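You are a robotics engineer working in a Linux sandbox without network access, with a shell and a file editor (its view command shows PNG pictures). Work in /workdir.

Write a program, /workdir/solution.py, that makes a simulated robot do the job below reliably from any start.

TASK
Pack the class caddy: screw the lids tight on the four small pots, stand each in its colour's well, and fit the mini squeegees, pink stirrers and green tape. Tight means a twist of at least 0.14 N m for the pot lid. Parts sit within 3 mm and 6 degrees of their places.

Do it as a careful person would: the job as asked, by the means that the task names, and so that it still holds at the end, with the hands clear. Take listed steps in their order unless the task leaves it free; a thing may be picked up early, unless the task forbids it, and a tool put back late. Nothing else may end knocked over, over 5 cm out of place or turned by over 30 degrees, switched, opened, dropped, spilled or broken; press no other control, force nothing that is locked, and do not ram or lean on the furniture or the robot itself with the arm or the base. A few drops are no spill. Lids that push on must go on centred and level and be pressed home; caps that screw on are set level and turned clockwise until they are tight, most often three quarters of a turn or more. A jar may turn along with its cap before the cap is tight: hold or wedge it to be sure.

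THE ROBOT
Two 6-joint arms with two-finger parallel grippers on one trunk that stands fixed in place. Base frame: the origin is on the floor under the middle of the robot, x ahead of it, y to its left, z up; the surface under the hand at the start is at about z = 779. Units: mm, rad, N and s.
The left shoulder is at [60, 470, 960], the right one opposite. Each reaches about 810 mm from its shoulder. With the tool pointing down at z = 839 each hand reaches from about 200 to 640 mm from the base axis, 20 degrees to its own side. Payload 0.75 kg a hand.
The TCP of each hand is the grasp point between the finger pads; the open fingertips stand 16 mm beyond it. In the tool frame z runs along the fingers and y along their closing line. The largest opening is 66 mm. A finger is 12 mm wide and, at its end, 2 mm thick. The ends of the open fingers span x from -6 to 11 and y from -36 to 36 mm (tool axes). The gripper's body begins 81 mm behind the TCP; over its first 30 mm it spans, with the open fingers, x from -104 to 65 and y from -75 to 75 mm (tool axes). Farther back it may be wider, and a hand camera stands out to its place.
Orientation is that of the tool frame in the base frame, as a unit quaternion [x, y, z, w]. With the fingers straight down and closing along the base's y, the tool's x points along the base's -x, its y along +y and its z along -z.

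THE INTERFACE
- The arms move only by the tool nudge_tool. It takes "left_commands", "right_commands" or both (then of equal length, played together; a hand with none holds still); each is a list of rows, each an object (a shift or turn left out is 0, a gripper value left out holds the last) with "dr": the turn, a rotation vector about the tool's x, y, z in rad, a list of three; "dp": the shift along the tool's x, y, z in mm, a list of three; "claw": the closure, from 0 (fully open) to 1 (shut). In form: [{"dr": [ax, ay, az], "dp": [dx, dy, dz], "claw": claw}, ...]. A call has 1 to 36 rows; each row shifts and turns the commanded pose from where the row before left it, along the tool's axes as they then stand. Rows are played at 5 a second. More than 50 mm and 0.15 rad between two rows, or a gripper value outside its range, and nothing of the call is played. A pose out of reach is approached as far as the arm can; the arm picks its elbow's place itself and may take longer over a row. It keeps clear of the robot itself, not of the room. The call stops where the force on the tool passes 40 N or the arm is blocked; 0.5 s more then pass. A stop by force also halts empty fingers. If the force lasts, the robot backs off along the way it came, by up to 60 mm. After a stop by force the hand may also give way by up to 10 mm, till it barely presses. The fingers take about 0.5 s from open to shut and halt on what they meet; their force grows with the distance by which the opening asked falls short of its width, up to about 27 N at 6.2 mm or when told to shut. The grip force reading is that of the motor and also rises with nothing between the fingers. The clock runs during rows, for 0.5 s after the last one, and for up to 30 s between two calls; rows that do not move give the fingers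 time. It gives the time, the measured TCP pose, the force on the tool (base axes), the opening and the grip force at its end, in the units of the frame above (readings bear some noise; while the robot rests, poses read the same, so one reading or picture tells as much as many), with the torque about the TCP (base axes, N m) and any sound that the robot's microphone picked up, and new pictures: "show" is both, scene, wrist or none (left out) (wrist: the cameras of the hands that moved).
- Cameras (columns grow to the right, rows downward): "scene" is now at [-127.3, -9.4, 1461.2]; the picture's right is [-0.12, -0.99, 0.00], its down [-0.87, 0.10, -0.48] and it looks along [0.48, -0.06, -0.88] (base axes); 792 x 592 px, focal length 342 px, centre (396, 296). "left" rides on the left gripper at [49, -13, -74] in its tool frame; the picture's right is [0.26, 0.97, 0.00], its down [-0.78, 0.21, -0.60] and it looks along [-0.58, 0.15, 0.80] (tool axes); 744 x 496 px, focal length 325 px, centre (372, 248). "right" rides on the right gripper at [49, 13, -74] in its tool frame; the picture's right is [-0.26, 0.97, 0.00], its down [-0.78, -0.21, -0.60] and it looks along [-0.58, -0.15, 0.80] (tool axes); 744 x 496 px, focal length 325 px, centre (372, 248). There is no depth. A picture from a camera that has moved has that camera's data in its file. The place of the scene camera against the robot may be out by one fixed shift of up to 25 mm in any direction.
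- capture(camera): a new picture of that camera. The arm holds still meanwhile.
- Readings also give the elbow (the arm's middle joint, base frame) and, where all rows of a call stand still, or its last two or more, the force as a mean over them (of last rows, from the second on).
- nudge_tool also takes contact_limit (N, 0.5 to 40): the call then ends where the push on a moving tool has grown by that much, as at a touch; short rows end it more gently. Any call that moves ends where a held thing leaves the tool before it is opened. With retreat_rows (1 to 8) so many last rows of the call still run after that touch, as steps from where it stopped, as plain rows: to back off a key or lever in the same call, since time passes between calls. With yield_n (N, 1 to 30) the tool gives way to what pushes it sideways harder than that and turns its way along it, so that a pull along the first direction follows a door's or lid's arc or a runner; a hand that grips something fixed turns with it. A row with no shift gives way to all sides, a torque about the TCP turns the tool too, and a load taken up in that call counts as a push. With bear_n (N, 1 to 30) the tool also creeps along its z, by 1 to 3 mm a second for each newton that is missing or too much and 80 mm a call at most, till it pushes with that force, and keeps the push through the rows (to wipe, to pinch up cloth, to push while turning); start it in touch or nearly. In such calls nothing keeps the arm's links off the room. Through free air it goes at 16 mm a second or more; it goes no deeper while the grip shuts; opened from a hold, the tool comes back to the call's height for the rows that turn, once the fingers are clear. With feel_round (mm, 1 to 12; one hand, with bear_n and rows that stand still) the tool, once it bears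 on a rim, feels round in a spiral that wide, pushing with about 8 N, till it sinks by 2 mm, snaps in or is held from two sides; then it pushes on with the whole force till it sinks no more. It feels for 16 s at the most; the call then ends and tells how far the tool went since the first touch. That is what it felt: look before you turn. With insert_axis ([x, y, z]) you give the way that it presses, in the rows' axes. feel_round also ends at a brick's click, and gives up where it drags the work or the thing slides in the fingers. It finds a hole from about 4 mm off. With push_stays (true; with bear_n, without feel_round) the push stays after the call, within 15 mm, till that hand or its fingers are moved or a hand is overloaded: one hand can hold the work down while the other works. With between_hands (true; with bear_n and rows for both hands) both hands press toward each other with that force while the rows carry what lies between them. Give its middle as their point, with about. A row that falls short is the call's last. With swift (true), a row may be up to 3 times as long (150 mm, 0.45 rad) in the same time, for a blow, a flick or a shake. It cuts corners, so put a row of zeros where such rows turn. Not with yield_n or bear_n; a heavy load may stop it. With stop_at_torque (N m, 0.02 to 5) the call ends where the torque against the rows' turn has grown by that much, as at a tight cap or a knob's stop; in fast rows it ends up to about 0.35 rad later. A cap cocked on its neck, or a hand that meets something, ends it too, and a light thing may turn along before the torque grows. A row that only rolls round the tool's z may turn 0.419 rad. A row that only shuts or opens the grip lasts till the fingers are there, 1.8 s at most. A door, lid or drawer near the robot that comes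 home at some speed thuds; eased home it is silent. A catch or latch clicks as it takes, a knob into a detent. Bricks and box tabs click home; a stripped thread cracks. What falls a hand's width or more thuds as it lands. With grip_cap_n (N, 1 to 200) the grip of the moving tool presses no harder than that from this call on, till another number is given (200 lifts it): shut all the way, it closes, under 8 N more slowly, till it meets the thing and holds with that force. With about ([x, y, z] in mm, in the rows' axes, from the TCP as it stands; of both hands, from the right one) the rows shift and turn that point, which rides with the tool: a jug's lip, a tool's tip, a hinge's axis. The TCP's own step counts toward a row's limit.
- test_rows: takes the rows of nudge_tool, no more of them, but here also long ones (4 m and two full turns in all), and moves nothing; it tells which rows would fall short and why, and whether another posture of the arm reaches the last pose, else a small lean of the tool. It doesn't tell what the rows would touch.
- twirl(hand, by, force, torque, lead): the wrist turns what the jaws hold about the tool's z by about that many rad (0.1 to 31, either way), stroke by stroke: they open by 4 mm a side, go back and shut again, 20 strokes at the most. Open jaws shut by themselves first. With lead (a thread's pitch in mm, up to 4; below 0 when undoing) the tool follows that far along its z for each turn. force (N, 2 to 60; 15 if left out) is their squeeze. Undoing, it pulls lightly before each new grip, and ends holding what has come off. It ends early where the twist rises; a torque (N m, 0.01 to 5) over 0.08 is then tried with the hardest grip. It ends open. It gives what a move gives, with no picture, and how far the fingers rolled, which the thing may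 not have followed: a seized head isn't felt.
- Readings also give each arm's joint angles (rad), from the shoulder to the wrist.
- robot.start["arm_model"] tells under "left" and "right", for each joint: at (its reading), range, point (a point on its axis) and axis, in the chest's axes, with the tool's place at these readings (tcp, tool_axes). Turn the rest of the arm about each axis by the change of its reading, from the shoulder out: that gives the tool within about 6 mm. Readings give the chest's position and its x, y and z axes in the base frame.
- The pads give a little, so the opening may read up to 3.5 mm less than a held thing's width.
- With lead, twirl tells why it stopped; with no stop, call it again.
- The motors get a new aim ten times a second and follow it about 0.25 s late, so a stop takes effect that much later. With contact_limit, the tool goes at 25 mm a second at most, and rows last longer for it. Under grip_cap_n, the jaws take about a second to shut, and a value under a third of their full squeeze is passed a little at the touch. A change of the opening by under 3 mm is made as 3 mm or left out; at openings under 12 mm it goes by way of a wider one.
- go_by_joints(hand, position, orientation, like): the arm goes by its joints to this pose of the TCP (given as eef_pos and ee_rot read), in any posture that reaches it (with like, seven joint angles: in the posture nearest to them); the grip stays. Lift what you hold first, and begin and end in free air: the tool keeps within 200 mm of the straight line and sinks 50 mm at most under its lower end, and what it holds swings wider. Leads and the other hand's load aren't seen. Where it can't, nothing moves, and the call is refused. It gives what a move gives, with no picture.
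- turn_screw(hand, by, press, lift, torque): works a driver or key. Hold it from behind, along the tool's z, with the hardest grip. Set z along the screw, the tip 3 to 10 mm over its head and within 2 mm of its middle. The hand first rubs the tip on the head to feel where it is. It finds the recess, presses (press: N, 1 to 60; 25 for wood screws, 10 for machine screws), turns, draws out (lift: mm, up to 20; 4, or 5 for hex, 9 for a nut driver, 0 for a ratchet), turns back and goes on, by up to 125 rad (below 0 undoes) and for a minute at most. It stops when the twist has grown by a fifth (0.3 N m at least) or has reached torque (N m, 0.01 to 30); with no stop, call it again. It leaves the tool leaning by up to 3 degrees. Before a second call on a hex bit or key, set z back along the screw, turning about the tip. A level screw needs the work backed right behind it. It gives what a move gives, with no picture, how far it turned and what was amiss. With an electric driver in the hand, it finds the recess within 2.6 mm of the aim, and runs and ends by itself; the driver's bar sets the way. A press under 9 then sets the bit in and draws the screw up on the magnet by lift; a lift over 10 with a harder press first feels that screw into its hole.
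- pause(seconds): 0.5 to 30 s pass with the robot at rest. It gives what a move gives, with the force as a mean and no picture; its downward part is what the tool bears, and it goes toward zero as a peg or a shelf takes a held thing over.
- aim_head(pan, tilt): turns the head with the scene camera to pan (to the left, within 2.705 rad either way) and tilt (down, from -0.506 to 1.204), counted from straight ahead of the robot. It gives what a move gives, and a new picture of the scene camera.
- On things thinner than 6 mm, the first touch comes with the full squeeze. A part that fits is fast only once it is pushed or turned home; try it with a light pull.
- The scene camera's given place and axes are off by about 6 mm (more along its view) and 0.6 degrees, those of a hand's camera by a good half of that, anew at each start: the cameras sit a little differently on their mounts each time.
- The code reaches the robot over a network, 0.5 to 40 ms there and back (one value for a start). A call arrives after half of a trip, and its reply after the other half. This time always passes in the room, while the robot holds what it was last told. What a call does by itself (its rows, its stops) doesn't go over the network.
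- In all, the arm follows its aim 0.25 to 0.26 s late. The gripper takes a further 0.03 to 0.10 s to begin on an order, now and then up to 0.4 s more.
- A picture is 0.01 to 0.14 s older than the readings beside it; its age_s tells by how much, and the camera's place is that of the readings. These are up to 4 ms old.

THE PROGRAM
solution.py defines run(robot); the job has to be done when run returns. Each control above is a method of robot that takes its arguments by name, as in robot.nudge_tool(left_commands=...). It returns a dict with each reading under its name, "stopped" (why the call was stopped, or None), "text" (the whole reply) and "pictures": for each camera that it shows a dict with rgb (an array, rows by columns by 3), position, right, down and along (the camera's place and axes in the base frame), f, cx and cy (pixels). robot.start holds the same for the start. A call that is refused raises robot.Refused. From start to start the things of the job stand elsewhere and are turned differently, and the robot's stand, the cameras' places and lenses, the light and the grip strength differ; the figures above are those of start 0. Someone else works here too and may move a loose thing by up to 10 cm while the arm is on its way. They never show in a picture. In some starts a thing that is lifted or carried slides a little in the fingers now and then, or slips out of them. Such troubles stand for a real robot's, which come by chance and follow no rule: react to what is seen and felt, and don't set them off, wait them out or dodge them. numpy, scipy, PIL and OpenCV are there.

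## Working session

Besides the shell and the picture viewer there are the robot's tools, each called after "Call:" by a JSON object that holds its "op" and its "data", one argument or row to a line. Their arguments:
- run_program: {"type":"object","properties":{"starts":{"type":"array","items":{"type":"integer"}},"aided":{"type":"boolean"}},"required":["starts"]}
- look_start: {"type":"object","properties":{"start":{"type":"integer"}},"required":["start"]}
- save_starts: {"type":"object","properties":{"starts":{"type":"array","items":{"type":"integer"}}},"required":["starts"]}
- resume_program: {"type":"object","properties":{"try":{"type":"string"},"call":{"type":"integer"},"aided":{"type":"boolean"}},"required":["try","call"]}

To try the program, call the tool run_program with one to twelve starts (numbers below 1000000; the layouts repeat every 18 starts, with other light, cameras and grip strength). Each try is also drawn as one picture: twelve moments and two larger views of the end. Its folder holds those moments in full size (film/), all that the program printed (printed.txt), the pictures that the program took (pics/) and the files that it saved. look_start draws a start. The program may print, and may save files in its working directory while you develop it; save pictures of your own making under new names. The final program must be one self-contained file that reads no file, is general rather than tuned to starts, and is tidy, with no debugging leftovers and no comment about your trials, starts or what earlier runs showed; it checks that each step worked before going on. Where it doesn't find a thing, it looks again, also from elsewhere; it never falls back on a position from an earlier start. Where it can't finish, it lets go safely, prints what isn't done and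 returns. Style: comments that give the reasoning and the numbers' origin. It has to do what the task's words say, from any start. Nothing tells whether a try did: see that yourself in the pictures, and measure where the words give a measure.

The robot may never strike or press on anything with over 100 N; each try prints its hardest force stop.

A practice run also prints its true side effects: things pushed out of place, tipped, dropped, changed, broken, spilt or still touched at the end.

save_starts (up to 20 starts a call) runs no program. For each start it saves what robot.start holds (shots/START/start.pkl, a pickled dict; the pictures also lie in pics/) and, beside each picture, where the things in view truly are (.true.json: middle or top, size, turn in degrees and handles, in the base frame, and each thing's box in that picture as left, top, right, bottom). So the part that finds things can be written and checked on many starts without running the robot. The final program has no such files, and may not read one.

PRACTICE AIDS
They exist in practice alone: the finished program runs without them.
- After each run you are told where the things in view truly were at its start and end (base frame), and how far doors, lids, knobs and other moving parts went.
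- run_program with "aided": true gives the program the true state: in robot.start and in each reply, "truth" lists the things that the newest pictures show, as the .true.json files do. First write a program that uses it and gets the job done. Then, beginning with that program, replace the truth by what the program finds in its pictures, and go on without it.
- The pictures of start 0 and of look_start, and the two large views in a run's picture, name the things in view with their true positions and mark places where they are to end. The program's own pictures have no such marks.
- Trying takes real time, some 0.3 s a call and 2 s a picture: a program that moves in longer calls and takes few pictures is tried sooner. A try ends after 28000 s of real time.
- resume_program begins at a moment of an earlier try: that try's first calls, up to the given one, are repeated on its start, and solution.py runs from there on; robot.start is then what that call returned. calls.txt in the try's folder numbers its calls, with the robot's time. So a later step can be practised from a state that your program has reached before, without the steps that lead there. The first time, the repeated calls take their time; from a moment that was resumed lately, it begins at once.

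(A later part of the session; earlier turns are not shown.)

```bash
cd /workdir; cat dev/src/j_plan.py dev/src/k_hands.py
```

```text
# ---------------------------------------------------------------------------------------------
# Planning grips
# ---------------------------------------------------------------------------------------------
# Many a thing is out of reach of the arm that can get to its place, or can be gripped there only
# in another way than where it stands. It is then put down on the way and gripped anew.

PAD = shift(0.5, 0, 9)  # where a thing is held: 7 mm from the fingertips, in the middle of the pads
UPRIGHT = frame(np.zeros(3), [[0, 1, 0], [1, 0, 0], [0, 0, -1]])  # a thing hanging straight in the fingers
# A thing is gripped from its top side, and one that lies may also be gripped from its foot's side.
GRASPS, LYING_GRASPS = (PAD @ turn(Y, np.radians(7.5 * np.arange(-n, n + 1))) @ UPRIGHT for n in (9, 18))
TIP_GAP = 1.5  # the fingertips keep this far off the surface
LOOK_BACK, LIFT = 48.0, 34.0  # room needed back along the fingers, for a look, and straight up
RELEASE = 7.0  # the fingers open by only this much to let go, so as not to push the neighbours
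RELAY_COST = 8.0  # costs count roughly as so many per cent of risk
TIP_BALLS = hand_balls(40)[hand_balls(40)[:, Z] > 8]


def lean_of(grasp):
    """How far a held thing's foot points from the fingers' line toward the camera's side."""
    return np.arctan2(-grasp[..., X, Z], -grasp[..., Z, Z])


def any_grip(arm, grasp):
    return 0.0


def opening_for(thing):
    """Wide, unless the thing may be hemmed in."""
    return min(thing.shape.width + (RELEASE if thing.seat is not None else 10 if thing.tumbled else 20), OPEN)


def clear_of(tool, level):
    """The tool pose(s), raised where the fingertips would touch a surface."""
    lowest = np.min(carry(tool, TIP_BALLS[:, :3])[..., Z] - TIP_BALLS[:, 3], -1)
    return shift(z=np.maximum(level + TIP_GAP - lowest, 0)) @ tool


def shortfall(value, enough):
    """A cost that rises from 0, where there is enough of something, to 6 where there is none."""
    return np.where(value > 0, 6 * np.square(np.maximum(1 - value / enough, 0)), np.inf)


def strain(arm, tools):
    """The cost of a posture near the joints' limits, the worst over the first axis."""
    q = arm.solve(tools)
    margins = np.minimum(q - JOINT_MIN, JOINT_MAX - q)
    cost = shortfall(margins - SPARE, 0.25).sum(-1).max(0) + np.square(q[0, ..., SWIVEL] / 1.5)
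    return np.where(np.abs(q - q[0]).max((0, -1)) < 0.9, cost, np.inf)  # no flip of the wrist


def awkwardness(arm, tools, fair_tilt=0.8):
    """The cost of gripping or letting go at these poses, for the tool's tilt and the arm's strain."""
    tilts = np.pi - tilt_of(tools)
    costs = np.where(tilts < 1.2, np.square(tilts / fair_tilt), np.inf)
    for snag in arm.snags:  # within about 30 mm and 0.4 rad, it is likely to fail again
        costs += 2 * np.exp(-np.square((tools - snag) / [0.6, 0.6, 0.6, 30]).sum((-2, -1)))
    costs[tilts < 1.2] += strain(arm, comings_and_goings(tools[tilts < 1.2])[:3])
    return costs


def crowding(arm, tools, width, boxes, level=TABLE):
    """The cost of coming close to things, the worst over the first axis. The body is farther
    from the camera's sight than the fingers are, so it gets more room."""
    boxes = [box for box in boxes if box.distance(origin(tools)).min() < 240]
    fingers = gaps(tools, hand_balls(width)[len(BODY_BALLS):], boxes).min(0)
    body = gaps(tools, BODY_BALLS, boxes).min(0)
    barred = np.fmin.reduce(gaps(arm.believed(arm.solve(tools)), hand_balls(width), [BARRED]))
    enough = np.array([TIP_GAP if box.top <= level + 0.1 else 9 for box in boxes])  # the tips work just over level
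    return (shortfall(fingers, enough) + shortfall(body - 2, 14)).sum(-1) + shortfall(barred[..., 0], 6)


def comings_and_goings(tool):
    return np.stack([tool, tool @ shift(z=-LOOK_BACK), shift(z=LIFT) @ tool, tool @ shift(z=-LOOK_BACK / 2)])


def grip_costs(arm, tools, width, boxes, level, extra):
    costs = awkwardness(arm, tools) + extra
    open_ = costs < np.inf
    if open_.any():
        costs[open_] += crowding(arm, comings_and_goings(tools[open_]), width, boxes, level)
    return costs


def best_grip(world, tools, width, boxes, extra=lambda arm: 0.0):
    """Of many tool poses at the caddy the easiest for either arm: its cost, the arm and the pose."""
    costs = np.array([grip_costs(arm, tools, width, boxes, CADDY_TOP, extra(arm)) for arm in world.arms])
    arm, *tool = np.unravel_index(costs.argmin(), costs.shape)
    return costs.min(), world.arms[arm], tools[tuple(tool)]


def free_places(world, thing, may_lie=True):
    """Where a thing can be put down, with a cost for standing close to others. A pot that has fallen
    over may lie too, as it can be stood up only from some headings, but it may roll there."""
    shape, spots = thing.shape, partial(grid, (180, 720), (-450, 450))
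    places = [spots(25) @ shape.upright] if shape.is_round else []
    if not shape.is_round or may_lie and thing.kind == "pot" and tilt_of(thing.pose) > 1:
        places.append(combine(spots(35), spins(12) @ shape.lying))
    places = np.concatenate(places)
    places = places[world.over_table(carry(places, shape.points[::len(shape.points) // 16]))]
    for lead in [lead for other in world.things for lead in other.false_leads]:  # something may be there after all
        places = places[apart(places, lead) > 60]
    costs = shortfall(world.room(thing, places) - 6, 50) + 3 * shape.is_round * (tilt_of(places) > 1)
    return places[costs < np.inf], costs[costs < np.inf]


class Leg:
    """The first leg of the best way to take a thing to a goal: which arm, and its tool's poses
    at the start and at the end. level is the surface at the goal, and preference(arm, grasp) an
    extra cost of arriving there like that. With rest, a held thing has to be put down first."""

    START, GOAL = 0, 1

    def __init__(self, world, thing, goal, level, preference, rest=False):
        hands = list(itertools.product(world.arms, GRASPS if tilt_of(thing.pose) < 1 else LYING_GRASPS))
        held = [(arm, thing.grasp) for arm in world.arms if arm.load is thing]
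        hands += held
        relays, tolls = free_places(world, thing)
        places = np.concatenate([[thing.pose, goal], relays])
        tolls = np.r_[np.inf, 0, tolls + RELAY_COST]
        levels = np.r_[max(TABLE, thing.shape.foot(thing.pose)), level, np.full(len(relays), TABLE)]

        # Axes of tools and costs: place, hand, turn of the thing about its own axis.
        tools = np.stack([clear_of(places[:, None] @ thing.shape.alike @ inverse(grasp), levels[:, None])
                          for _, grasp in hands], 1)
        fair_tilt = 0.3 if thing.shape is OPEN_POT else 0.8
        costs = np.stack([awkwardness(arm, tools[:, i], fair_tilt) for i, (arm, _) in enumerate(hands)], 1)
        costs[self.GOAL] += [[preference(*hand)] for hand in hands]
        if held:
            costs[self.START], costs[self.START, -1] = np.inf, 0
            costs[self.GOAL, -1] += np.inf if rest else 0

        # Crowding is slow to reckon, so it is added only at places that a best route calls at.
        checked, boxes = {self.START} if held else set(), world.obstacles(but=[thing])
        while True:
            route, hand = self.best_route(costs.min(-1), tolls, thing)
            if checked.issuperset(route):
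                break
            for place, arm in itertools.product(set(route) - checked, world.arms):
                open_ = (costs[place] < np.inf) & [[each is arm] for each, _ in hands]
                width = thing.shape.width + RELEASE if place == self.GOAL else opening_for(thing)
                if open_.any():
                    costs[place][open_] += crowding(arm, comings_and_goings(tools[place][open_]), width, boxes, levels[place])
            checked.update(route)

        self.arm, self.is_last = hands[hand][0], route[1] == self.GOAL
        q = self.arm.q
        ends = []
        for place in route[len(held):2]:  # of equally good turns, the one that the arm is nearest to
            postures = np.nan_to_num(self.arm.solve(tools[place, hand]))
            spin = np.argmin(costs[place, hand] + 0.3 * np.abs(postures - q).max(-1))
            q = postures[spin]
            ends.append((tools[place, hand, spin], places[place] @ thing.shape.alike[spin]))
        (self.pick, _), (self.place, self.pose) = ends[0], ends[-1]

    def best_route(self, costs, tolls, thing):
        to_go = np.where(np.arange(len(costs)) == self.GOAL, 0, np.inf)
        for _ in range(4):
            arriving = costs + (tolls + to_go)[:, None]
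            leaving = costs + arriving.min(0)
            to_go = leaving.min(1)
            to_go[self.GOAL] = 0
        if to_go[self.START] == np.inf:
            raise Setback(f"no grip takes the {thing.name} to its place")
        route = [self.START]
        while route[-1] != self.GOAL:
            route.append(np.argmin(arriving[:, np.argmin(leaving[route[-1]])]))
        self.cost = to_go[self.START]
        return route, np.argmin(leaving[self.START])


# ---------------------------------------------------------------------------------------------
# Handling things
# ---------------------------------------------------------------------------------------------

SPREAD_HELD = [0.4, 0.7, 2.5, 0.1, 0.012, 0.012]  # the pads leave a thing three ways to slide
RUN_UP = shift(z=np.array([0, -35, -70]))  # a hand comes in to the other one along its fingers


class Hands:
    def __init__(self, world):
        self.world = world

    def check_hold(self, arm):
        if not arm.holds(arm.load.shape):
            raise Setback(f"the {arm.load.name} is not in the {arm.side} hand")

    def sight_load(self, view, arm, floor=0.0):
        """Measure how the thing sits in the fingers, since it may have slid."""
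        thing, seen = arm.load, arm.load.clearest()
        self.check_hold(arm)
        guess = arm.pose @ thing.grasp
        # A long thing's sides fit at any lean, and only its foot tells, so several leans are tried.
        fit = max((fit_thing(view, seen, guess, SPREAD_HELD, guess @ turn(X, lean), floor)
                   for lean in (0, -0.08, 0.08, -0.16, 0.16)), key=lambda each: each.count)
        if fit.support < 0.75:
            slides = turn(Y, np.pi / 2) @ grid((-12, 12), (-12, 12), 2) @ turn(Y, -np.pi / 2)
            tries = guess @ combine(slides, turn(X, np.linspace(-0.6, 0.6, 25)))
            slid = best_fit(view, seen, tries, SPREAD_HELD, floor)
            fit = slid if slid and slid.support > (0.75 if fit.support > GOOD_FIT else GOOD_FIT) else fit
        if fit.support > GOOD_FIT:
            if seen is not thing:  # the rest of it is now known well enough to find its edges
                fit = fit_thing(view, thing, fit.pose, SPREAD_HELD, floor=floor, spans=(3, 2, 2))
            thing.grasp = inverse(arm.pose) @ fit.pose
        view.hide(thing.shape.points, arm.pose @ thing.grasp)

    def seize(self, arm, thing, tool):
        """Grip a thing. False if it stands otherwise than the plan has it."""
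        world, planned = self.world, thing.pose
        world.park(world.other(arm))
        arm.grip(opening_for(thing))
        world.travel(arm, arm.solve(tool @ shift(z=-LOOK_BACK)))
        view = hand_view(arm)
        if thing.seat is not None:
            sight_caddy(view, world, thing.seat)
        sight(world, view, thing)
        change = step_between(planned, thing.pose)
        if length(change[:3]) > 8 or length(change[3:]) > 0.15:
            return False
        tool = thing.pose @ inverse(planned) @ tool
        tool = clear_of(tool, max(TABLE, thing.shape.foot(thing.pose)) - 0.01)
        if np.ptp(carry(thing.pose, thing.shape.points)[:, Z]) < 5:  # so flat that the tips must touch down
            tool = shift(z=-TIP_GAP - 1) @ tool
        if not reached(arm.solve(comings_and_goings(tool))).all():
            return False
        arm.slide(tool @ shift(z=-18))
        arm.settle(tool, 1.5)
        has_arrived = step_between(arm.pose, tool)[Z] < 3.5
        if has_arrived:
            arm.grip(thing.shape.width - 5 if thing is world.tape else 0)  # the tape's card core may give
        if not (has_arrived and arm.holds(thing.shape)):
            arm.snags.append(tool)
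            raise Setback(f"the {arm.side} hand {'missed' if has_arrived else 'stopped short of'} the {thing.name}")
        grasp = inverse(arm.pose) @ thing.pose  # which the pads have then squared up
        thing.grasp = shift(grasp[X, 3], 0, grasp[Z, 3]) @ turn(Y, lean_of(grasp)) @ UPRIGHT
        arm.load, thing.slot, thing.seat = thing, None, None
        thing.false_leads, thing.tumbled, thing.reversals = [], False, 0
        return True

    def pick(self, arm, thing, tool):
        if self.seize(arm, thing, tool):
            arm.slide(shift(z=LIFT if self.world.in_holder(thing, thing.pose) else 15) @ arm.pose)
            self.check_hold(arm)

    def let_go(self, arm):
        thing = arm.load
        arm.relax()
        thing.pose = arm.pose @ thing.grasp
        arm.grip(thing.shape.width + RELEASE)
        arm.load = thing.grasp = None
        arm.slide(arm.pose @ shift(z=-LOOK_BACK))

    def put_down(self, arm, pose, slant=0.0):
        thing, world = arm.load, self.world
        held = thing.shape.slanted(pose, slant)
        above = shift(z=20) @ held @ inverse(thing.grasp)
        world.travel(arm, arm.solve(above))
        if (arm.pose - above)[Z, 3] > 10:
            raise Setback(f"something is in the way of the {thing.name}")
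        self.sight_load(hand_view(arm), arm)
        tool = clear_of(held @ inverse(thing.grasp), TABLE)
        arm.slide(shift(z=5) @ tool)
        arm.settle(shift(z=-1) @ tool, (4, 4, 2))
        self.let_go(arm)
        thing.pose = shift(*(origin(thing.pose) - origin(pose))[:2]) @ pose

    def set_aside(self, arm):
        """Put what a hand holds down at a free place near the table's middle. Where the hand
        would touch down first, the thing is let go at a slant, from which it tips flat."""
        world, thing = self.world, arm.load
        places, tolls = free_places(world, thing)
        places = places[:, None] @ thing.shape.alike
        tolls = tolls[:, None] + apart(places, shift(*WORK_AREA[:3])) / 30
        slants = np.array([0, 0.3, -0.3, 0.6, -0.6])
        costs = np.array([grip_costs(arm, clear_of(thing.shape.slanted(places, slant) @ inverse(thing.grasp), TABLE),
                                     opening_for(thing), world.obstacles(), TABLE, tolls + 60 * abs(slant)) for slant in slants])
        if costs.min() == np.inf:
            raise Setback(f"there is no room to put the {thing.name} down")
        slant, *place = np.unravel_index(costs.argmin(), costs.shape)
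        self.put_down(arm, places[tuple(place)], slants[slant])

    def places_aloft(self, arm, heights):
        """Places in the air for what a hand holds, with their costs. In case it slips, they are over
        the table, and the low ones are best."""
        places = combine(grid((250, 600), (-250, 250), 50), shift(z=TABLE + heights))
        places = places[self.world.over_table(carry(places, circle(25, 0, 8)))]
        return places, apart(places, arm.pose) / 150 + (origin(places)[:, Z] - TABLE) / 40

    def meeting(self, arm, tools, holds, costs, sweep=np.eye(4)):
        """Of some poses of a hand, and at each of them some poses of the other hand at what it holds,
        the indices of the easiest pair that has room. sweep is how the first hand is to roll there."""
        world, other = self.world, self.world.other(arm)
        ways = holds @ RUN_UP[:, None, None]
        costs = costs[:, None] + strain(other, ways)
        for tool, hold in zip(*np.unravel_index(np.argsort(costs, None), costs.shape)):
            if costs[tool, hold] == np.inf:
                break
            way, boxes = ways[:, tool, hold], world.arm_boxes(arm, arm.solve(tools[tool]))
            if (gaps(way, hand_balls(OPEN), world.obstacles()).min() > 15 and gaps(way, BODY_BALLS, boxes).min() > 15
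                    and gaps(tools[tool] @ sweep, world.balls(arm), world.obstacles()).min() > 15
                    and world.free_way(other, other.solve(way[-1]), world.obstacles() + boxes) is not None):
                return tool, hold
        raise Setback("the hands have no room to meet")

    def reach_in(self, arm, tool):
        """Grip what the other hand holds."""
        arm.grip(OPEN)
        self.world.travel(arm, arm.solve(tool @ RUN_UP[2]))
        arm.slide(tool @ RUN_UP[1])
        arm.settle(tool, 1.8)
        arm.grip(0)

    def withdraw(self, arm):
        arm.grip(OPEN)
        arm.slide(arm.pose @ RUN_UP[2])
        self.world.park(arm)

    def turn_over(self, arm):
        """Hand a lid to the other arm, which takes it from its far side and puts it down. That one's
        fingers close across those of the first, and reach 3 mm deeper than usual, as it goes by no picture."""
        lid, other = arm.load, self.world.other(arm)
        grasps = shift(z=-3) @ GRASPS[np.abs(lean_of(GRASPS)) < 0.55][::2]
        crossings = turn(X, np.pi) @ turn(Z, np.repeat([np.pi / 2, -np.pi / 2], len(grasps)))
        grasps = np.concatenate([grasps, grasps])
        places, costs = self.places_aloft(arm, np.arange(90, 200, 35))
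        attitudes = combine(spins(24) @ turn(Y, np.pi / 2), spins(4))  # with the fingers level
        tools = combine(places, attitudes @ shift(*-origin(lid.grasp)))
        costs = np.repeat(costs, len(attitudes)) + strain(arm, tools @ RUN_UP[:, None])
        tools, costs = tools[costs < np.inf], costs[costs < np.inf]
        tool, hold = self.meeting(arm, tools, tools[:, None] @ lid.grasp @ crossings @ inverse(grasps), costs)
        say('  handover',origin(tools[tool]),arm.solve(tools[tool]),'lean %.2f'%lean_of(grasps[hold]))
        self.world.travel(arm, arm.solve(tools[tool]))
        self.sight_load(hand_view(arm), arm)
        self.reach_in(other, arm.pose @ lid.grasp @ crossings[hold] @ inverse(grasps[hold]))
        if not other.holds(lid.shape):
            raise Setback(f"the {other.side} hand missed the {lid.name}")
        arm.load, other.load, lid.grasp = None, lid, grasps[hold]
        self.withdraw(arm)
        self.sight_load(hand_view(other), other)
        say('  handed',origin(lid.grasp),'lean %.2f'%lean_of(lid.grasp))
        self.set_aside(other)

    def hold_nothing_but(self, thing):
        for arm in self.world.arms:
            if arm.load not in (None, thing):
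                self.set_aside(arm)

    def back_off(self, arm):
        """After a setback, get a hand clear of what it was working on."""
        arm.play([{}])  # for a fresh reading of the fingers
        thing = arm.load
        if thing is not None and arm.holds(thing.shape):
            with suppress(Setback):  # a hand that is far out in free air has no room to, and no need
                arm.slide(shift(z=LIFT) @ arm.pose)
        # What is still in a slot would jam there and drag the holder along, so it is let go.
        if thing is not None and (not arm.holds(thing.shape) or self.world.in_holder(thing, arm.pose @ thing.grasp)):
            thing.lose(arm.pose)
            arm.load = None
        if arm.load is None and not is_parked(arm):
            arm.relax()
            arm.grip(arm.width + RELEASE)
            with suppress(Setback):
                arm.slide(arm.pose @ shift(z=-LOOK_BACK))
        arm.agree_on_aim()

    def easiest(self, things, goal, level, preference):
        """Of things that are alike, the one that is easiest to take to the goal."""
        costs, trouble = {}, Setback(f"no {things[0].name} is in sight")
        for thing in things:
            if thing.grasp is not None:
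                return thing
            if thing.pose is not None:
                try:
                    costs[thing] = Leg(self.world, thing, goal, level, preference).cost
                except Setback as setback:  # hemmed in for now, or misread
                    trouble = setback
                    if thing.tumbled:
                        thing.lose(thing.pose)
        if not costs:
            raise trouble
        return min(costs, key=costs.get)

    def bring(self, thing, goal, level, preference):
        """Get a thing into a hand that can take it to the goal. Gives the last leg of its way."""
        self.hold_nothing_but(thing)
        for _ in range(12):
            try:
                leg = Leg(self.world, thing, goal, level, preference)
            except Setback:  # it may have swung too far in the fingers
                self.hold_nothing_but(None)
                raise
            if thing.grasp is None:
                self.pick(leg.arm, thing, leg.pick)
            elif leg.is_last:
                return leg
            else:
                self.put_down(leg.arm, leg.pose)
        raise Setback(f"the {thing.name} would not sit right in a hand")
```

```bash
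cd /workdir; cat dev/src/l_pack.py
```

```text
# ---------------------------------------------------------------------------------------------
# Fitting things into the caddy
# ---------------------------------------------------------------------------------------------

def lean_cost(shape, arm, grasp):
    """A round thing is so low that a hand which leans far brushes the table as it takes it. A thin part
    whose foot leans away from the camera is hidden by its own head, and one that leans too far the
    other way points out of the picture."""
    lean = lean_of(grasp)
    if shape.is_round:
        return 15.0 * (np.abs(lean) > 0.8)
    hidden, beyond = (-0.8 < lean) & (lean < -0.2), (shape.grip_height + 8) * np.sin(lean) > 43
    return 25.0 * hidden + 14.0 * (beyond | (lean <= -0.8))


def grips_at(pose, turns):
    return clear_of((pose @ turns)[:, None] @ inverse(GRASPS), CADDY_TOP)


class Puller:
    """The back row of a caddy that stands far off is hard or impossible to reach over the pots.
    It is then first drawn nearer, by the wall between its middle wells."""

    PULL = 36.0  # leaves a margin to the 5 cm by which a thing may end out of place
    WALL = shift(*np.mean(list(WELLS.values()), 0))

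    def __init__(self, world):
        self.world, self.done = world, False

    def with_caddy(self, pose):
        world = copy.copy(self.world)
        world.caddy = pose
        return world

    def back_row_cost(self, caddy):
        """The cost of filling the back row, were the caddy to stand there."""
        world, costs = self.world, []
        caddy = caddy @ shift(y=5)  # it may yet be nudged away by this much
        boxes = FURNITURE + self.with_caddy(caddy).holders()
        boxes += [box for pot in world.pots for box in SHUT_POT.boxes(caddy @ pot.seats[0])]
        for thing in world.squeegees[0], world.stirrers[0], world.tape:
            shape = thing.shape
            for seat in thing.seats:
                costs.append(best_grip(world, grips_at(caddy @ seat, shape.alike), shape.width + RELEASE, boxes,
                                       partial(lean_cost, shape, grasp=GRASPS))[0])
                boxes += shape.boxes(caddy @ seat)
        say('  seats',np.array(costs))
        return sum(costs)

    def run(self):
        world = self.world
        pulls = shift(y=-np.arange(0, self.PULL + 1, 4))
        room = self.with_caddy(None).room(Thing("caddy", CADDY), world.caddy @ pulls)
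        pull = pulls[np.flatnonzero(room > min(room[0] - 1, 8))[-1]]
        self.done = self.back_row_cost(world.caddy) < self.back_row_cost(world.caddy @ pull) + RELAY_COST
        if self.done:
            return
        cost, arm, tool = best_grip(world, grips_at(world.caddy @ self.WALL, spins(2)), 30, world.obstacles())
        if cost == np.inf:
            raise Setback("no grip gets at the caddy")
        tool = inverse(world.caddy) @ shift(z=-TIP_GAP - 10) @ tool  # the tips go 10 mm into the wells
        arm.grip(30)
        world.travel(arm, arm.solve(shift(z=LIFT) @ world.caddy @ tool @ shift(z=-LOOK_BACK / 2)))
        if not sight_caddy(hand_view(arm), world, self.WALL):
            raise Setback("the caddy is not where it was seen")
        arm.slide(shift(z=20) @ world.caddy @ tool)
        arm.settle(world.caddy @ tool, 2.5)
        arm.grip(0)
        if 9 < arm.width < 26:  # the wall is 13 mm thick at its thinnest
            self.done = True  # whatever comes of it, a second pull could take it too far
            hold = inverse(world.caddy) @ arm.pose
            arm.settle(world.caddy @ pull @ hold, 3)
            arm.relax()
            world.set_caddy(arm.pose @ inverse(hold))
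        arm.grip(30)
        arm.slide(shift(z=LIFT) @ arm.pose)
        if not self.done:
            raise Setback("the fingers missed the caddy")


def check_seat(world, view, thing, from_above=False):
    """The slots let a thin part lean by up to 8 degrees, more than the task's 6. A stirrer can
    also turn by as much, which shows only from above."""
    thing.packed, seat = False, world.caddy @ thing.seat
    turned = yaw_of(inverse(seat) @ sight(world, view, thing))
    miss = step_between(seat, thing.pose)
    if thing.shape.is_round:  # once it is in, it has under 1 mm of play, and the wide view from above reads it poorly
        thing.packed = length(miss[:3]) < (6 if from_above else 3)
    else:  # 6 degrees are 0.105 rad, of which the readings' error takes the rest
        askew = length(miss[3:]) > 0.08 or from_above and thing.shape is STIRRER and abs(turned) > 0.07
        thing.packed = abs(miss[Z]) < 3 and not askew
    say('  seat',thing.name,np.r_[miss[:5],turned],thing.packed)


class Fitting:
    """Takes a thing to its seat: by eye as far as that goes, and then by feel.
    Heights are those of the thing's foot over the mouth of its hole, or the top of its peg."""

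    # A hole has about 0.75 mm of play, and the arm lands as far astray by chance, so it may take a
    # few pecks. They spread along y, the camera's line of sight, where the picture tells least.
    PECKS = (0, 0, -1.2, 1.2, 0, -2.2, 2.2, -1.2, 1.2, 0)

    def __init__(self, hands, things, seat):
        self.hands, self.world, self.seat = hands, hands.world, seat
        self.thing = next((thing for thing in things if thing.seat is seat), None)
        self.in_place = self.thing is not None
        pose = self.take_in_place() if self.in_place else self.fetch([thing for thing in things if thing.seat is None])
        self.depth = PEG_HEIGHT if self.thing is self.world.tape else HOLE_DEPTH
        self.foot = shift(z=-self.thing.shape.grip_height)
        self.mouth = inverse(self.world.caddy) @ pose @ self.foot @ shift(z=self.depth)
        # The hand looks from a height at which the hole shows: a thing that hangs straight hides it from low down.
        self.vantage = [0.0, 0.0, np.interp(abs(lean_of(self.thing.grasp)), (0.1, 0.4), (26, 14))]

    def fetch(self, things):
        """Take hold of one of these. Gives its pose in the seat, turned as the arm likes it."""
        # The tape slides down its peg by itself, so the fingers need no room right at the bottom.
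        rise = shift(z=PEG_HEIGHT / 3 * (self.world.tape in things))
        goal = self.world.caddy @ self.seat @ rise, CADDY_TOP, partial(lean_cost, things[0].shape)
        self.thing = self.hands.easiest(things, *goal)
        leg = self.hands.bring(self.thing, *goal)
        self.arm = leg.arm
        return leg.pose @ inverse(rise)

    def take_in_place(self):
        """What is in its seat but askew is set right there. Pulled out, it could jam and lift the caddy."""
        world, thing = self.world, self.thing

        def cost_askew(arm):  # the grip has to suit the thing upright; as it stands, bare reach will do
            reaches = reached(arm.solve(comings_and_goings(askew @ tools))).all(0)
            return np.where(reaches, np.minimum(awkwardness(arm, askew @ tools), 20), np.inf)

        self.hands.hold_nothing_but(None)
        for _ in range(3):
            seat = world.caddy @ self.seat
            tools, askew = grips_at(seat, thing.shape.alike), thing.pose @ inverse(seat)
            cost, self.arm, tool = best_grip(world, tools, opening_for(thing), world.obstacles(but=[thing]), cost_askew)
            if cost < np.inf and self.hands.seize(self.arm, thing, askew @ tool):
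                poses = world.caddy @ self.seat @ thing.shape.alike
                return poses[np.argmin(np.abs(yaw_of(inverse(poses) @ self.arm.pose @ thing.grasp)))]
        raise Setback(f"no grip gets at the {thing.name}")

    def tool_at(self, x, y, height):
        return self.world.caddy @ self.mouth @ shift(x, y, height) @ inverse(self.thing.grasp @ self.foot)

    def foot_place(self):
        return origin(inverse(self.world.caddy @ self.mouth) @ self.arm.pose @ self.thing.grasp @ self.foot)

    def best_vantage(self, view, tried):
        """Where else the hand can stand for its camera to see the caddy past the fingers and the pots."""
        world, arm = self.world, self.arm
        places = np.array(list(itertools.product(range(-40, 41, 20), range(-60, 61, 15), (14, 26, 40))))
        ways = self.tool_at(*np.moveaxis(np.linspace(places, [0, 0, 9], 5), -1, 0))
        free = gaps(ways, world.balls(arm), world.obstacles()).min((0, -1)) > 3
        free &= reached(arm.solve(ways[0])) & (length(places[:, None] - tried).min(1) > 18)
        scores = np.full(len(places), -np.inf)
        for i in np.flatnonzero(free):
            there = copy.copy(view)
            there.camera = ways[0, i] @ arm.mount
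            shows = there.without(world.standing()).shows(there.project(MARKS, world.caddy))
            scores[i] = min(shows @ nearness(self.seat), 30) - length(places[i]) / 10  # 30: two slots' worth
        return places[np.argmax(scores)] if free.any() else tried[0]

    def aim(self):
        tried = []
        for _ in range(3):
            self.world.travel(self.arm, self.arm.solve(self.tool_at(*self.vantage)))
            view = hand_view(self.arm)
            self.hands.sight_load(view, self.arm)
            if sight_caddy(view, self.world, self.seat):
                return
            tried.append(self.vantage)
            self.vantage = self.best_vantage(view, tried)
            say('  vantage',self.vantage)
        raise Setback("the caddy is not where it was seen")

    def goes_in(self, y):
        """One peck. On the rim, the 5 mm that the arm lacks make a push of some 8 N, which may swing
        the thing round in the fingers; hence each peck has a look of its own."""
        self.aim()
        self.arm.slide(self.tool_at(0, y, 5))
        self.arm.slide(self.tool_at(0, y, -5.5))
        self.t.append(self.foot_place())
        return self.foot_place()[Z] < -3

    def goes_home(self, y):
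        """The thing may give way in the fingers rather than go into the hole, so the picture decides."""
        grasp = self.thing.grasp
        # A finger may come to rest on a lid first. From half way in, a round thing slides home by itself.
        enough = -self.depth / 2 if self.thing.shape.is_round else -self.depth + 2.5
        for _ in range(2):
            self.arm.slide(self.tool_at(0, y, -self.depth - 2))
            self.hands.sight_load(hand_view(self.arm), self.arm, CADDY_TOP + 1.5)
            self.t+=['home', self.foot_place()]
            if self.foot_place()[Z] < enough:
                # With its foot hidden, only how far it has slid is seen better than before.
                self.thing.grasp = grasp @ shift(z=step_between(grasp, self.thing.grasp)[Z])
                return True
            if self.foot_place()[Z] > -3 or length(self.foot_place()[:2]) > 4:
                break
        return False

    def peck_home(self):
        """Gives the offset along y at which the thing went home."""
        for y in self.PECKS:
            if self.goes_in(y) and self.goes_home(y / 2):
                return y / 2
            self.arm.slide(shift(z=8 - self.foot_place()[Z]) @ self.arm.pose)
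        say(' ',*self.t,'lean %.2f'%lean_of(self.thing.grasp))
        self.hands.set_aside(self.arm)  # for a fresh grip
        raise Setback(f"the {self.thing.name} would not go into its place")

    def run(self):
        arm, thing, y = self.arm, self.thing, 0.0
        self.t=[]
        if self.in_place and self.foot_place()[Z] < -self.depth / 2:
            for height in 4, -2:  # it only has to come off the bottom, so that its foot can get to the middle
                arm.slide(self.tool_at(0, y, height - self.depth))
                self.t+=['inside' if height>0 else 'home',self.foot_place()]
        else:
            y = self.peck_home()
        say(' ',*self.t,'lean %.2f'%lean_of(thing.grasp))
        if not thing.shape.is_round:  # it stays as upright as it is let go
            arm.settle(self.tool_at(0, y, -self.depth - 0.5), (1.2, 1, 4))
        say('  release',self.foot_place())
        thing.seat = self.seat
        self.hands.let_go(arm)
        thing.pose = self.world.caddy @ self.seat
        view = hand_view(arm)
        sight_caddy(view, self.world, self.seat)  # it may have been nudged
        check_seat(self.world, view, thing)
        if not thing.packed:
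            raise Setback(f"the {thing.name} does not sit right")
```

```bash
cd /workdir; cat dev/src/m_lids.py dev/src/n_job.py
```

```text
# ---------------------------------------------------------------------------------------------
# Screwing the lids on
# ---------------------------------------------------------------------------------------------

LID_SET, LID_SEATED = 37.0, 33.0  # height of the lid's middle: set on the neck, and screwed down
LID_GRIP = 11.0  # from the TCP to the middle of a lid, when the fingertips just stay off the pot
STROKE = (-2.85, 2.85)  # of the wrist's roll; rising is clockwise, seen from above
PRESS = 7.0  # N, keeps the lid in its thread
TWIST = 0.28  # N m; twice what the task asks, as the reading of it is rough
FIRM_TWIST = 0.19  # still safely tight, if it is read several times running


def bearing(arm, poses):
    return np.arctan2(*(origin(poses) - arm.shoulder).T[[Y, X]])


def wound_back(arm, places, grasp):
    """The tool, straight down and with its wrist rolled back, that holds a round thing at a place."""
    grasp = shift(*origin(grasp)) @ UPRIGHT
    places = shift(*origin(places).T) @ turn(Z, bearing(arm, places) + np.pi / 2)
    roll = np.nan_to_num(arm.solve(places @ inverse(grasp))[..., ROLL])
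    return places @ turn(Z, roll - STROKE[0]) @ inverse(grasp)


def is_level(grasp):
    return abs(lean_of(grasp)) < 0.1


def slack_of(depth):
    """How much deeper a lid should be gripped, if that matters. Held by its top edge it slips,
    and fingers that reach past it would twist the pot too."""
    return depth - LID_GRIP if abs(depth - LID_GRIP) > 3 else 0.0


def level_grip_by(twister):
    return lambda arm, grasp: 0.0 if arm is twister and is_level(grasp) else np.inf


def over(pot, height):
    return pot.pose @ shift(z=height - pot.shape.grip_height)


class Lidder:
    """One hand sets the lid and runs it down. On the table the pot begins to turn along before
    the lid is tight, so it is then lifted by the lid and the other hand holds it for the rest."""

    def __init__(self, hands):
        self.hands, self.world = hands, hands.world

    def twisting_cost(self, arm, pot, places):
        """The cost of turning a lid all the way round, with the fingers straight down."""
        tools = shift(*origin(places)[:, :2].T, TABLE + LID_SEATED + LID_GRIP) @ turn(Z, bearing(arm, places)) @ DOWN
        costs = strain(arm, np.stack([tools, shift(z=LOOK_BACK) @ tools]))
        boxes = self.world.obstacles(but=[pot])
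        for i in np.flatnonzero(costs < np.inf):
            costs[i] += crowding(arm, (tools[i] @ spins(16))[:, None], 56, boxes)[0]
        return costs

    def prepare(self, pot):
        """See that the pot stands where an arm can twist its lid, and give that arm."""
        world, hands = self.world, self.hands
        for _ in range(3):
            costs = [self.twisting_cost(arm, pot, pot.pose[None])[0] for arm in world.arms]
            if min(costs) < RELAY_COST / 2 and tilt_of(pot.pose) < 0.3:
                return world.arms[np.argmin(costs)]
            hands.hold_nothing_but(pot)
            places, tolls = free_places(world, pot, may_lie=False)
            tolls += apart(places, pot.pose) / 100
            tolls += np.min([self.twisting_cost(arm, pot, places) for arm in world.arms], 0)
            leg = hands.bring(pot, places[np.argmin(tolls)], TABLE, any_grip)
            hands.put_down(leg.arm, leg.pose)
        raise Setback(f"there is no room to turn a lid on the {pot.name}")

    def set_lid(self, arm, pot):
        """A lid that comes down within about 1.5 mm of the middle takes hold on the neck. Farther
        off it sits cocked and 2 to 5 mm higher, and gets another peck."""
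        world, hands = self.world, self.hands

        def tool_at(height):
            # A hand that bears down skids outward, so it is aimed 1 mm toward its shoulder.
            inward = shift(*unit(arm.shoulder[:2] - origin(pot.pose)[:2]))
            return inward @ wound_back(arm, over(pot, height), lid.grasp)

        def hanging(tools):
            return tools @ lid.grasp @ shift(z=pot.shape.grip_height - LID_SET)

        lid = hands.easiest(world.lids, over(pot, LID_SET), TABLE, level_grip_by(arm))
        pecked = touched = False
        for _ in range(12):
            if not pecked:
                hands.bring(lid, over(pot, LID_SET), TABLE, level_grip_by(arm))
            # From straight above the lid would hide the pot, so the hand stands back from it.
            aboves = shift(z=np.arange(0, 80, 10)) @ tool_at(LID_SET + 18)
            asides = aboves @ shift(x=-42)
            free = np.minimum(gaps(asides, world.balls(arm), world.obstacles()).min(-1), world.room(pot, hanging(asides)))
            above, aside = aboves[np.argmax(free > 8)], asides[np.argmax(free > 8)]
            if pecked:
                arm.slide(above)
                arm.slide(aside)
            else:
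                world.travel(arm, arm.solve(aside))
            view, planned = hand_view(arm), pot.pose
            hands.sight_load(view, arm)
            if shows_hollow(view, arm.pose @ lid.grasp):  # it has fallen on its back
                hands.turn_over(arm)
                pecked = touched = False
                continue
            # The height is known to 2 mm at best. The proof that the lid has taken is that the pot comes along.
            hangs, *stands = match(view, pot, np.concatenate([[hanging(arm.pose)], grid((-8, 8), (-8, 8), 2) @ planned]))
            if touched: say('  hangs?',hangs.round(2),max(stands).round(2))
            if touched and max(stands) < max(hangs, FOUND + 0.05):
                arm.slide(above)
                arm.slide(tool_at(LID_SET - 1))
                return lid
            sight(world, view, pot)
            if apart(planned, pot.pose) > 15 or tilt_of(pot.pose) > 0.3:
                raise Setback(f"the {pot.name} has been moved")
            pecked, touched = is_level(lid.grasp), False
            if pecked:
                world.travel(arm, arm.solve(tool_at(LID_SET + 16)))
                arm.slide(tool_at(LID_SET + 9))
                arm.slide(tool_at(LID_SET - 3))
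                say('  set',origin(inverse(over(pot,LID_SET))@arm.pose@lid.grasp),'grasp',origin(lid.grasp),'%.2f'%lean_of(lid.grasp))
                height = (arm.pose @ lid.grasp - over(pot, LID_SET))[Z, 3]
                touched = height > -1
                if touched and height < 2.5:
                    return lid
        raise Setback(f"the lid would not go onto the {pot.name}")

    @staticmethod
    def roll(arm, angle, press=0.0):
        """Roll the wrist alone, while the other joints keep their place and press along the tool."""
        torques = arm.jacobian(arm.q)[Z] * press / 1000
        aim = arm.q + arm.lead(arm.q, np.tanh(2 * torques)) + torques / STIFFNESS
        arm.send([aim, np.r_[aim[:ROLL], angle]])

    def wind_back(self, arm):
        """Let go of the lid, roll back for another stroke and grip it again. The arm may creep by
        several mm as its wrist rolls, so it is the lid's height that is kept in mind."""
        pot = arm.load
        arm.relax()
        height = (arm.pose @ pot.grasp)[Z, 3]
        arm.grip(56)
        self.roll(arm, STROKE[0])
        if slack := slack_of(arm.pose[Z, 3] - height):
            arm.slide(arm.pose @ shift(z=slack))
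        pot.grasp = shift(z=arm.pose[Z, 3] - height - pot.grasp[Z, 3]) @ pot.grasp
        arm.grip(0)
        self.hands.check_hold(arm)

    def run_down(self, arm, pot):
        """Two strokes make 1.8 turns, and a lid is seated after about 1.2. The pot may be lifted
        by it once it has gone half of the way down."""
        before = arm.pose @ pot.grasp
        for stroke in range(4):
            self.roll(arm, STROKE[1], PRESS)
            sunk = (before - arm.pose @ pot.grasp)[Z, 3]
            say('  sank %.1f'%sunk,'depth %.1f'%pot.grasp[Z,3])
            self.wind_back(arm)
            if stroke > 0 and sunk > (LID_SET - LID_SEATED) / 2:
                break

    def twisting_place(self, arm, pot):
        """A place where the other hand can grip the pot from the side, and that hand's pose as seen from there."""
        places, costs = self.hands.places_aloft(arm, SHUT_POT.grip_height + np.arange(70, 200, 20))
        twists = wound_back(arm, places, pot.grasp)
        costs += strain(arm, twists[None] @ turn(Z, -STROKE[0]))
        # The holder's fingers lie level, its camera below, its pads well under the lid's fingertips.
        headings = turn(Z, bearing(self.world.other(arm), places)[:, None] + np.linspace(-1.2, 1.2, 9))
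        holds = shift(z=9 - SHUT_POT.grip_height) @ headings @ turn(Y, np.pi / 2) @ shift(z=-4)
        place, heading = self.hands.meeting(arm, twists, places[:, None] @ holds, costs, sweep=spins(8))
        return places[place], holds[place, heading]

    def twist_by(self, arm, angle):
        """Roll on, and give the wrist's torque: the mean of its reading and of what its lag says."""
        if arm.q[ROLL] + angle > STROKE[1]:
            self.wind_back(arm)
        self.roll(arm, arm.q[ROLL] + angle)
        reading = -np.dot(arm.reply[arm.side + "_ft_torque"], arm.pose[:3, Z])
        return (reading + (arm.aim_q[ROLL] - arm.q[ROLL]) * STIFFNESS[ROLL]) / 2

    def twist_tight(self, arm, pot, friction):
        if slack_of(pot.grasp[Z, 3]):
            self.wind_back(arm)
        twists = [0.1]  # about what the table has held against
        # A weak grip may slip a little short of TWIST, and the lid would then walk out of the fingers.
        while twists[-1] < TWIST and min(twists[-4:]) < FIRM_TWIST:
            if len(twists) > 80:
                raise Setback(f"the lid of the {pot.name} does not get tight")
            # At the thread's end the twist rises by 3 N m for each rad, so only a loose lid gets long steps.
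            twists.append(self.twist_by(arm, 0.3 if twists[-1] < 0.07 else 0.12) - friction)
        say('  twists',np.array(twists[1:]),'friction %.2f'%friction)
        arm.relax()

    def tighten(self, arm, pot):
        world, holder = self.world, self.world.other(arm)
        place, hold = self.twisting_place(arm, pot)
        arm.slide(shift(z=15) @ arm.pose)
        world.travel(arm, arm.solve(wound_back(arm, place, pot.grasp)))
        self.hands.sight_load(hand_view(arm), arm)
        arm.slide(wound_back(arm, place, pot.grasp))
        friction = np.mean([self.twist_by(arm, 0.1) for _ in range(3)])  # the wrist's own, as it turns freely
        self.hands.reach_in(holder, shift(*origin(arm.pose @ pot.grasp)) @ hold)
        if not holder.holds(OPEN_POT):
            if holder.width < 5 and arm.holds(LID):  # there is nothing under the lid
                arm.load = world.take_lid_off(pot)
                arm.load.pose, arm.load.grasp = over(pot, LID_SET), pot.grasp
                pot.lose(pot.pose)
            raise Setback(f"the {holder.side} hand missed the {pot.name}")
        self.twist_tight(arm, pot, friction)
        pot.tight = True
        self.hands.withdraw(holder)

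    def shut(self, pot):
        world, hands = self.world, self.hands
        if pot.pose is None:
            raise Setback(f"the {pot.name} is not in sight")
        arm = self.prepare(pot)
        if pot.shape is OPEN_POT:
            lid = self.set_lid(arm, pot)
            world.put_lid_on(pot, lid)
            arm.load, pot.grasp = pot, lid.grasp
            self.run_down(arm, pot)
        else:
            hands.bring(pot, pot.pose, TABLE, level_grip_by(arm))
        self.tighten(arm, pot)
        hands.put_down(arm, Leg(world, pot, world.caddy @ pot.seats[0], CADDY_TOP, any_grip, rest=True).pose)


# ---------------------------------------------------------------------------------------------
# The job
# ---------------------------------------------------------------------------------------------

class Job:
    TRIES, ROUNDS = 5, 2

    def __init__(self, robot):
        self.world = World([Arm(robot, side) for side in ("left", "right")])
        self.survey = Survey(robot, self.world)
        self.hands = Hands(self.world)
        self.puller, self.lidder = Puller(self.world), Lidder(self.hands)
        self.setbacks = (Setback, robot.Refused, ValueError)  # the last comes of a search with nothing to choose from
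        self.inspected = False

    def open_steps(self):
        """The steps that are not done, in the task's order: their names, and what to call."""
        world = self.world
        steps = [("bring the caddy within reach", self.puller.run)] * (not self.puller.done)
        steps += [(f"shut the {pot.name} for packing", partial(self.lidder.shut, pot)) for pot in world.pots if not pot.tight]
        for things in [[pot] for pot in world.pots if pot.tight] + [world.squeegees, world.stirrers, [world.tape]]:
            steps += [(f"fit a {things[0].name} at {origin(seat)[X]:+.0f} mm", partial(self.pack, things, seat))
                      for seat in things[0].seats if not any(thing.packed and thing.seat is seat for thing in things)]
        return steps + [("inspect the caddy", self.inspect)] * (not self.inspected)

    def pack(self, things, seat):
        self.inspected = False
        Fitting(self.hands, things, seat).run()

    def inspect(self):
        """Look at each half of the caddy from above, as fitting one thing may have jogged another."""
        world = self.world
        self.hands.hold_nothing_but(None)
        packed = [thing for thing in world.things if thing.packed]
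        for side in -1, 1:
            half = [thing for thing in packed if thing.seat is not None and side * origin(thing.seat)[X] > 0]
            middle = shift(side * CADDY_SIZE[X] / 4, 15)
            view = world.look_down_on([world.caddy @ middle] + [thing.pose for thing in half], world.arms, (200, 280))
            if not sight_caddy(view, world, middle):
                raise Setback("the caddy is not where it was seen")
            for thing in half:
                check_seat(world, view, thing, from_above=True)
        if not all(thing.packed for thing in packed):
            raise Setback("not everything sits right")
        self.inspected = True

    def attempt(self, name, *actions):
        """Do some actions. After a setback the hands back off, the empty one first, as it may
        be holding what the other one carries."""
        try:
            for action in actions:
                action()
            return True
        except self.setbacks as setback:
            print(f"{name}: {setback}")
            say('SETBACK',[f.name for f in traceback.extract_tb(setback.__traceback__)][2:])
        for arm in sorted(self.world.arms, key=lambda arm: arm.load is not None):
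            try:
                self.hands.back_off(arm)
            except self.setbacks as setback:
                print(f"backing off: {setback}")
        return False

    def work(self):
        failures = Counter()
        for allowed in self.TRIES * np.arange(1, self.ROUNDS + 1):
            while steps := [step for step in self.open_steps() if failures[step[0]] < allowed]:
                name, action = steps[0]
                say(name)
                failures[name] += not self.attempt(name, self.survey.update, action)

    def clear_hands(self):
        self.hands.hold_nothing_but(None)
        for arm in self.world.arms:
            self.world.park(arm)

    def run(self):
        for arm in self.world.arms:
            arm.agree_on_aim()
        if any(self.attempt("find the caddy", self.survey.begin) for _ in range(self.TRIES)):
            self.work()
        any(self.attempt("clear the hands", self.clear_hands) for _ in range(self.TRIES))
        for name, _ in self.open_steps():
            print("Not done:", name)


def run(robot):
    Job(robot).run()
```

```bash
cd /workdir; cat dev/state.py; cat /tmp/t5.py | head -60; ls -d */058_start17 */*/058_start17 2>/dev/null; cat dev/exp/drop2.py
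```

```text
# rebuilds the program's world at a call of a logged run
__name__='x'
exec(open('/workdir/dev/see.py').read())
say=print
def world_at(L,i):
    r=L[i];w=World([arm_at(L,i,s) for s in('left','right')]);nxt=L[min(i+1,len(L)-1)]
    w.caddy,w.block=r['world']['caddy'],r['world']['block']
    n=sum(k=='lid' for k,*_ in r['world']['things']);w.lids=w.lids[:n]
    for t,(k,c,shut,pose,grasp,seat) in zip(w.things,r['world']['things']):
        if shut: t.shape,t.tones=SHUT_POT,[c,'lid']
        t.pose,t.grasp,t.seat=pose,grasp,seat
        if t.slot is not None and (pose is None or grasp is not None or apart(pose,w.block@t.slot)>8): t.slot=None
        if grasp is not None:
            a=min(w.arms,key=lambda a:abs(a.width-t.shape.width+1.2));a.load=t
    j=next(k for k,x in enumerate(L) if 'world' in x and x['world']['things'][0][3] is not None)
    if j<i-1:
        w0=world_at(L,j+0) if j!=i else w
        w.area=w0.area
    else: w.survey_area()
    return w
exec(open('/workdir/dev/state.py').read())
def case(run,i,name,seat=False):
    L=loadlog(run)
    while not L[i]['pictures'] or 'scene' in L[i]['pictures']: i+=1
    w=world_at(L,i);a,v=view_at(L,i)
    t=[t for t in w.things if t.name==name and t.pose is not None]
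    if not t: print(run,i,'none');return
    t=t[0];t.tumbled=True;t0=time.time();p=t.pose
    try: sight(w,v,t);print(run,i,origin(t.pose),round(tilt_of(t.pose),2),'seat',t.seat is not None,'change',step_between(p,t.pose),'%.0fs'%(time.time()-t0))
    except Setback as e: print(run,i,e)
    return w,t
if sys.argv[1]=='a':
    for i in 694,697,708,711,722,733,759,763: case('057_start1',i,'tape')
    for i in 974,978,981,984,1012: case('057_start9',i,'lid')
else:
    for i in 531,534,545,548,559,562,581,584,587,916: case('057_start7',i,'blue pot')
    for run,i,name in ('057_start17',560,'blue pot'),('057_start15',1327,'white pot'):
        L=loadlog(run);w=world_at(L,i+3 if i==560 else i);t=[t for t in w.things if t.name==name][0];print(origin(t.pose),tilt_of(t.pose))
        places,tolls=free_places(w,t,False);t0=time.time()
        try: leg=Leg(w,t,places[np.argmin(tolls)],TABLE,any_grip);print(leg.arm.side,leg.cost,leg.is_last,leg.pose,tilt_of(leg.pick),tilt_of(leg.place),time.time()-t0)
        except Setback as e: print(e)
runs/058_start17
_play=Arm.play
RNG=None;P_DROP=0.02
def play(self,rows):
    global RNG
    if RNG is None: RNG=np.random.default_rng(int(self.robot.start['left_eef_pos'][0]*10))
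    st=[f.name for f in traceback.extract_stack()]
    carrying=self.load is not None and self.load.shape.is_round and self.holds(self.load.shape) and ('travel' in st or 'pick' in st and 'slide' in st)
    if carrying and rows and 'dp' in rows[0] and RNG.random()<P_DROP*min(len(rows)+1,8):
        k=int(RNG.integers(len(rows)));rows=[dict(r) for r in rows[:k+1]][-36:] if k<36 else [dict(rows[0])]
        rows[-1]['claw']=max(0,1-(self.width+10)/OPEN);name=self.load.name
        _play(self,rows);_play(self,[{'claw':1.0}]);self.aim_from_here()
        say('DROP',name,origin(self.pose).round());raise Setback('dropped')
    _play(self,rows)
Arm.play=play
_steps=Job.open_steps
Job.open_steps=lambda self:[s for s in _steps(self) if 'squeegee' not in s[0] and 'stirrer' not in s[0]]
```

```bash
cd /workdir; D=$(ls -d */058_start17 | head -1); grep -n -i -E "drop|lid|SETBACK" $D/printed.txt | tail -40 | cut -c1-200; ls $D | head -20
```

```text
1:setbacks 18 not done 1
calls.txt
film
film.png
log.pkl
notes.txt
pics
printed.txt
solution.py
```

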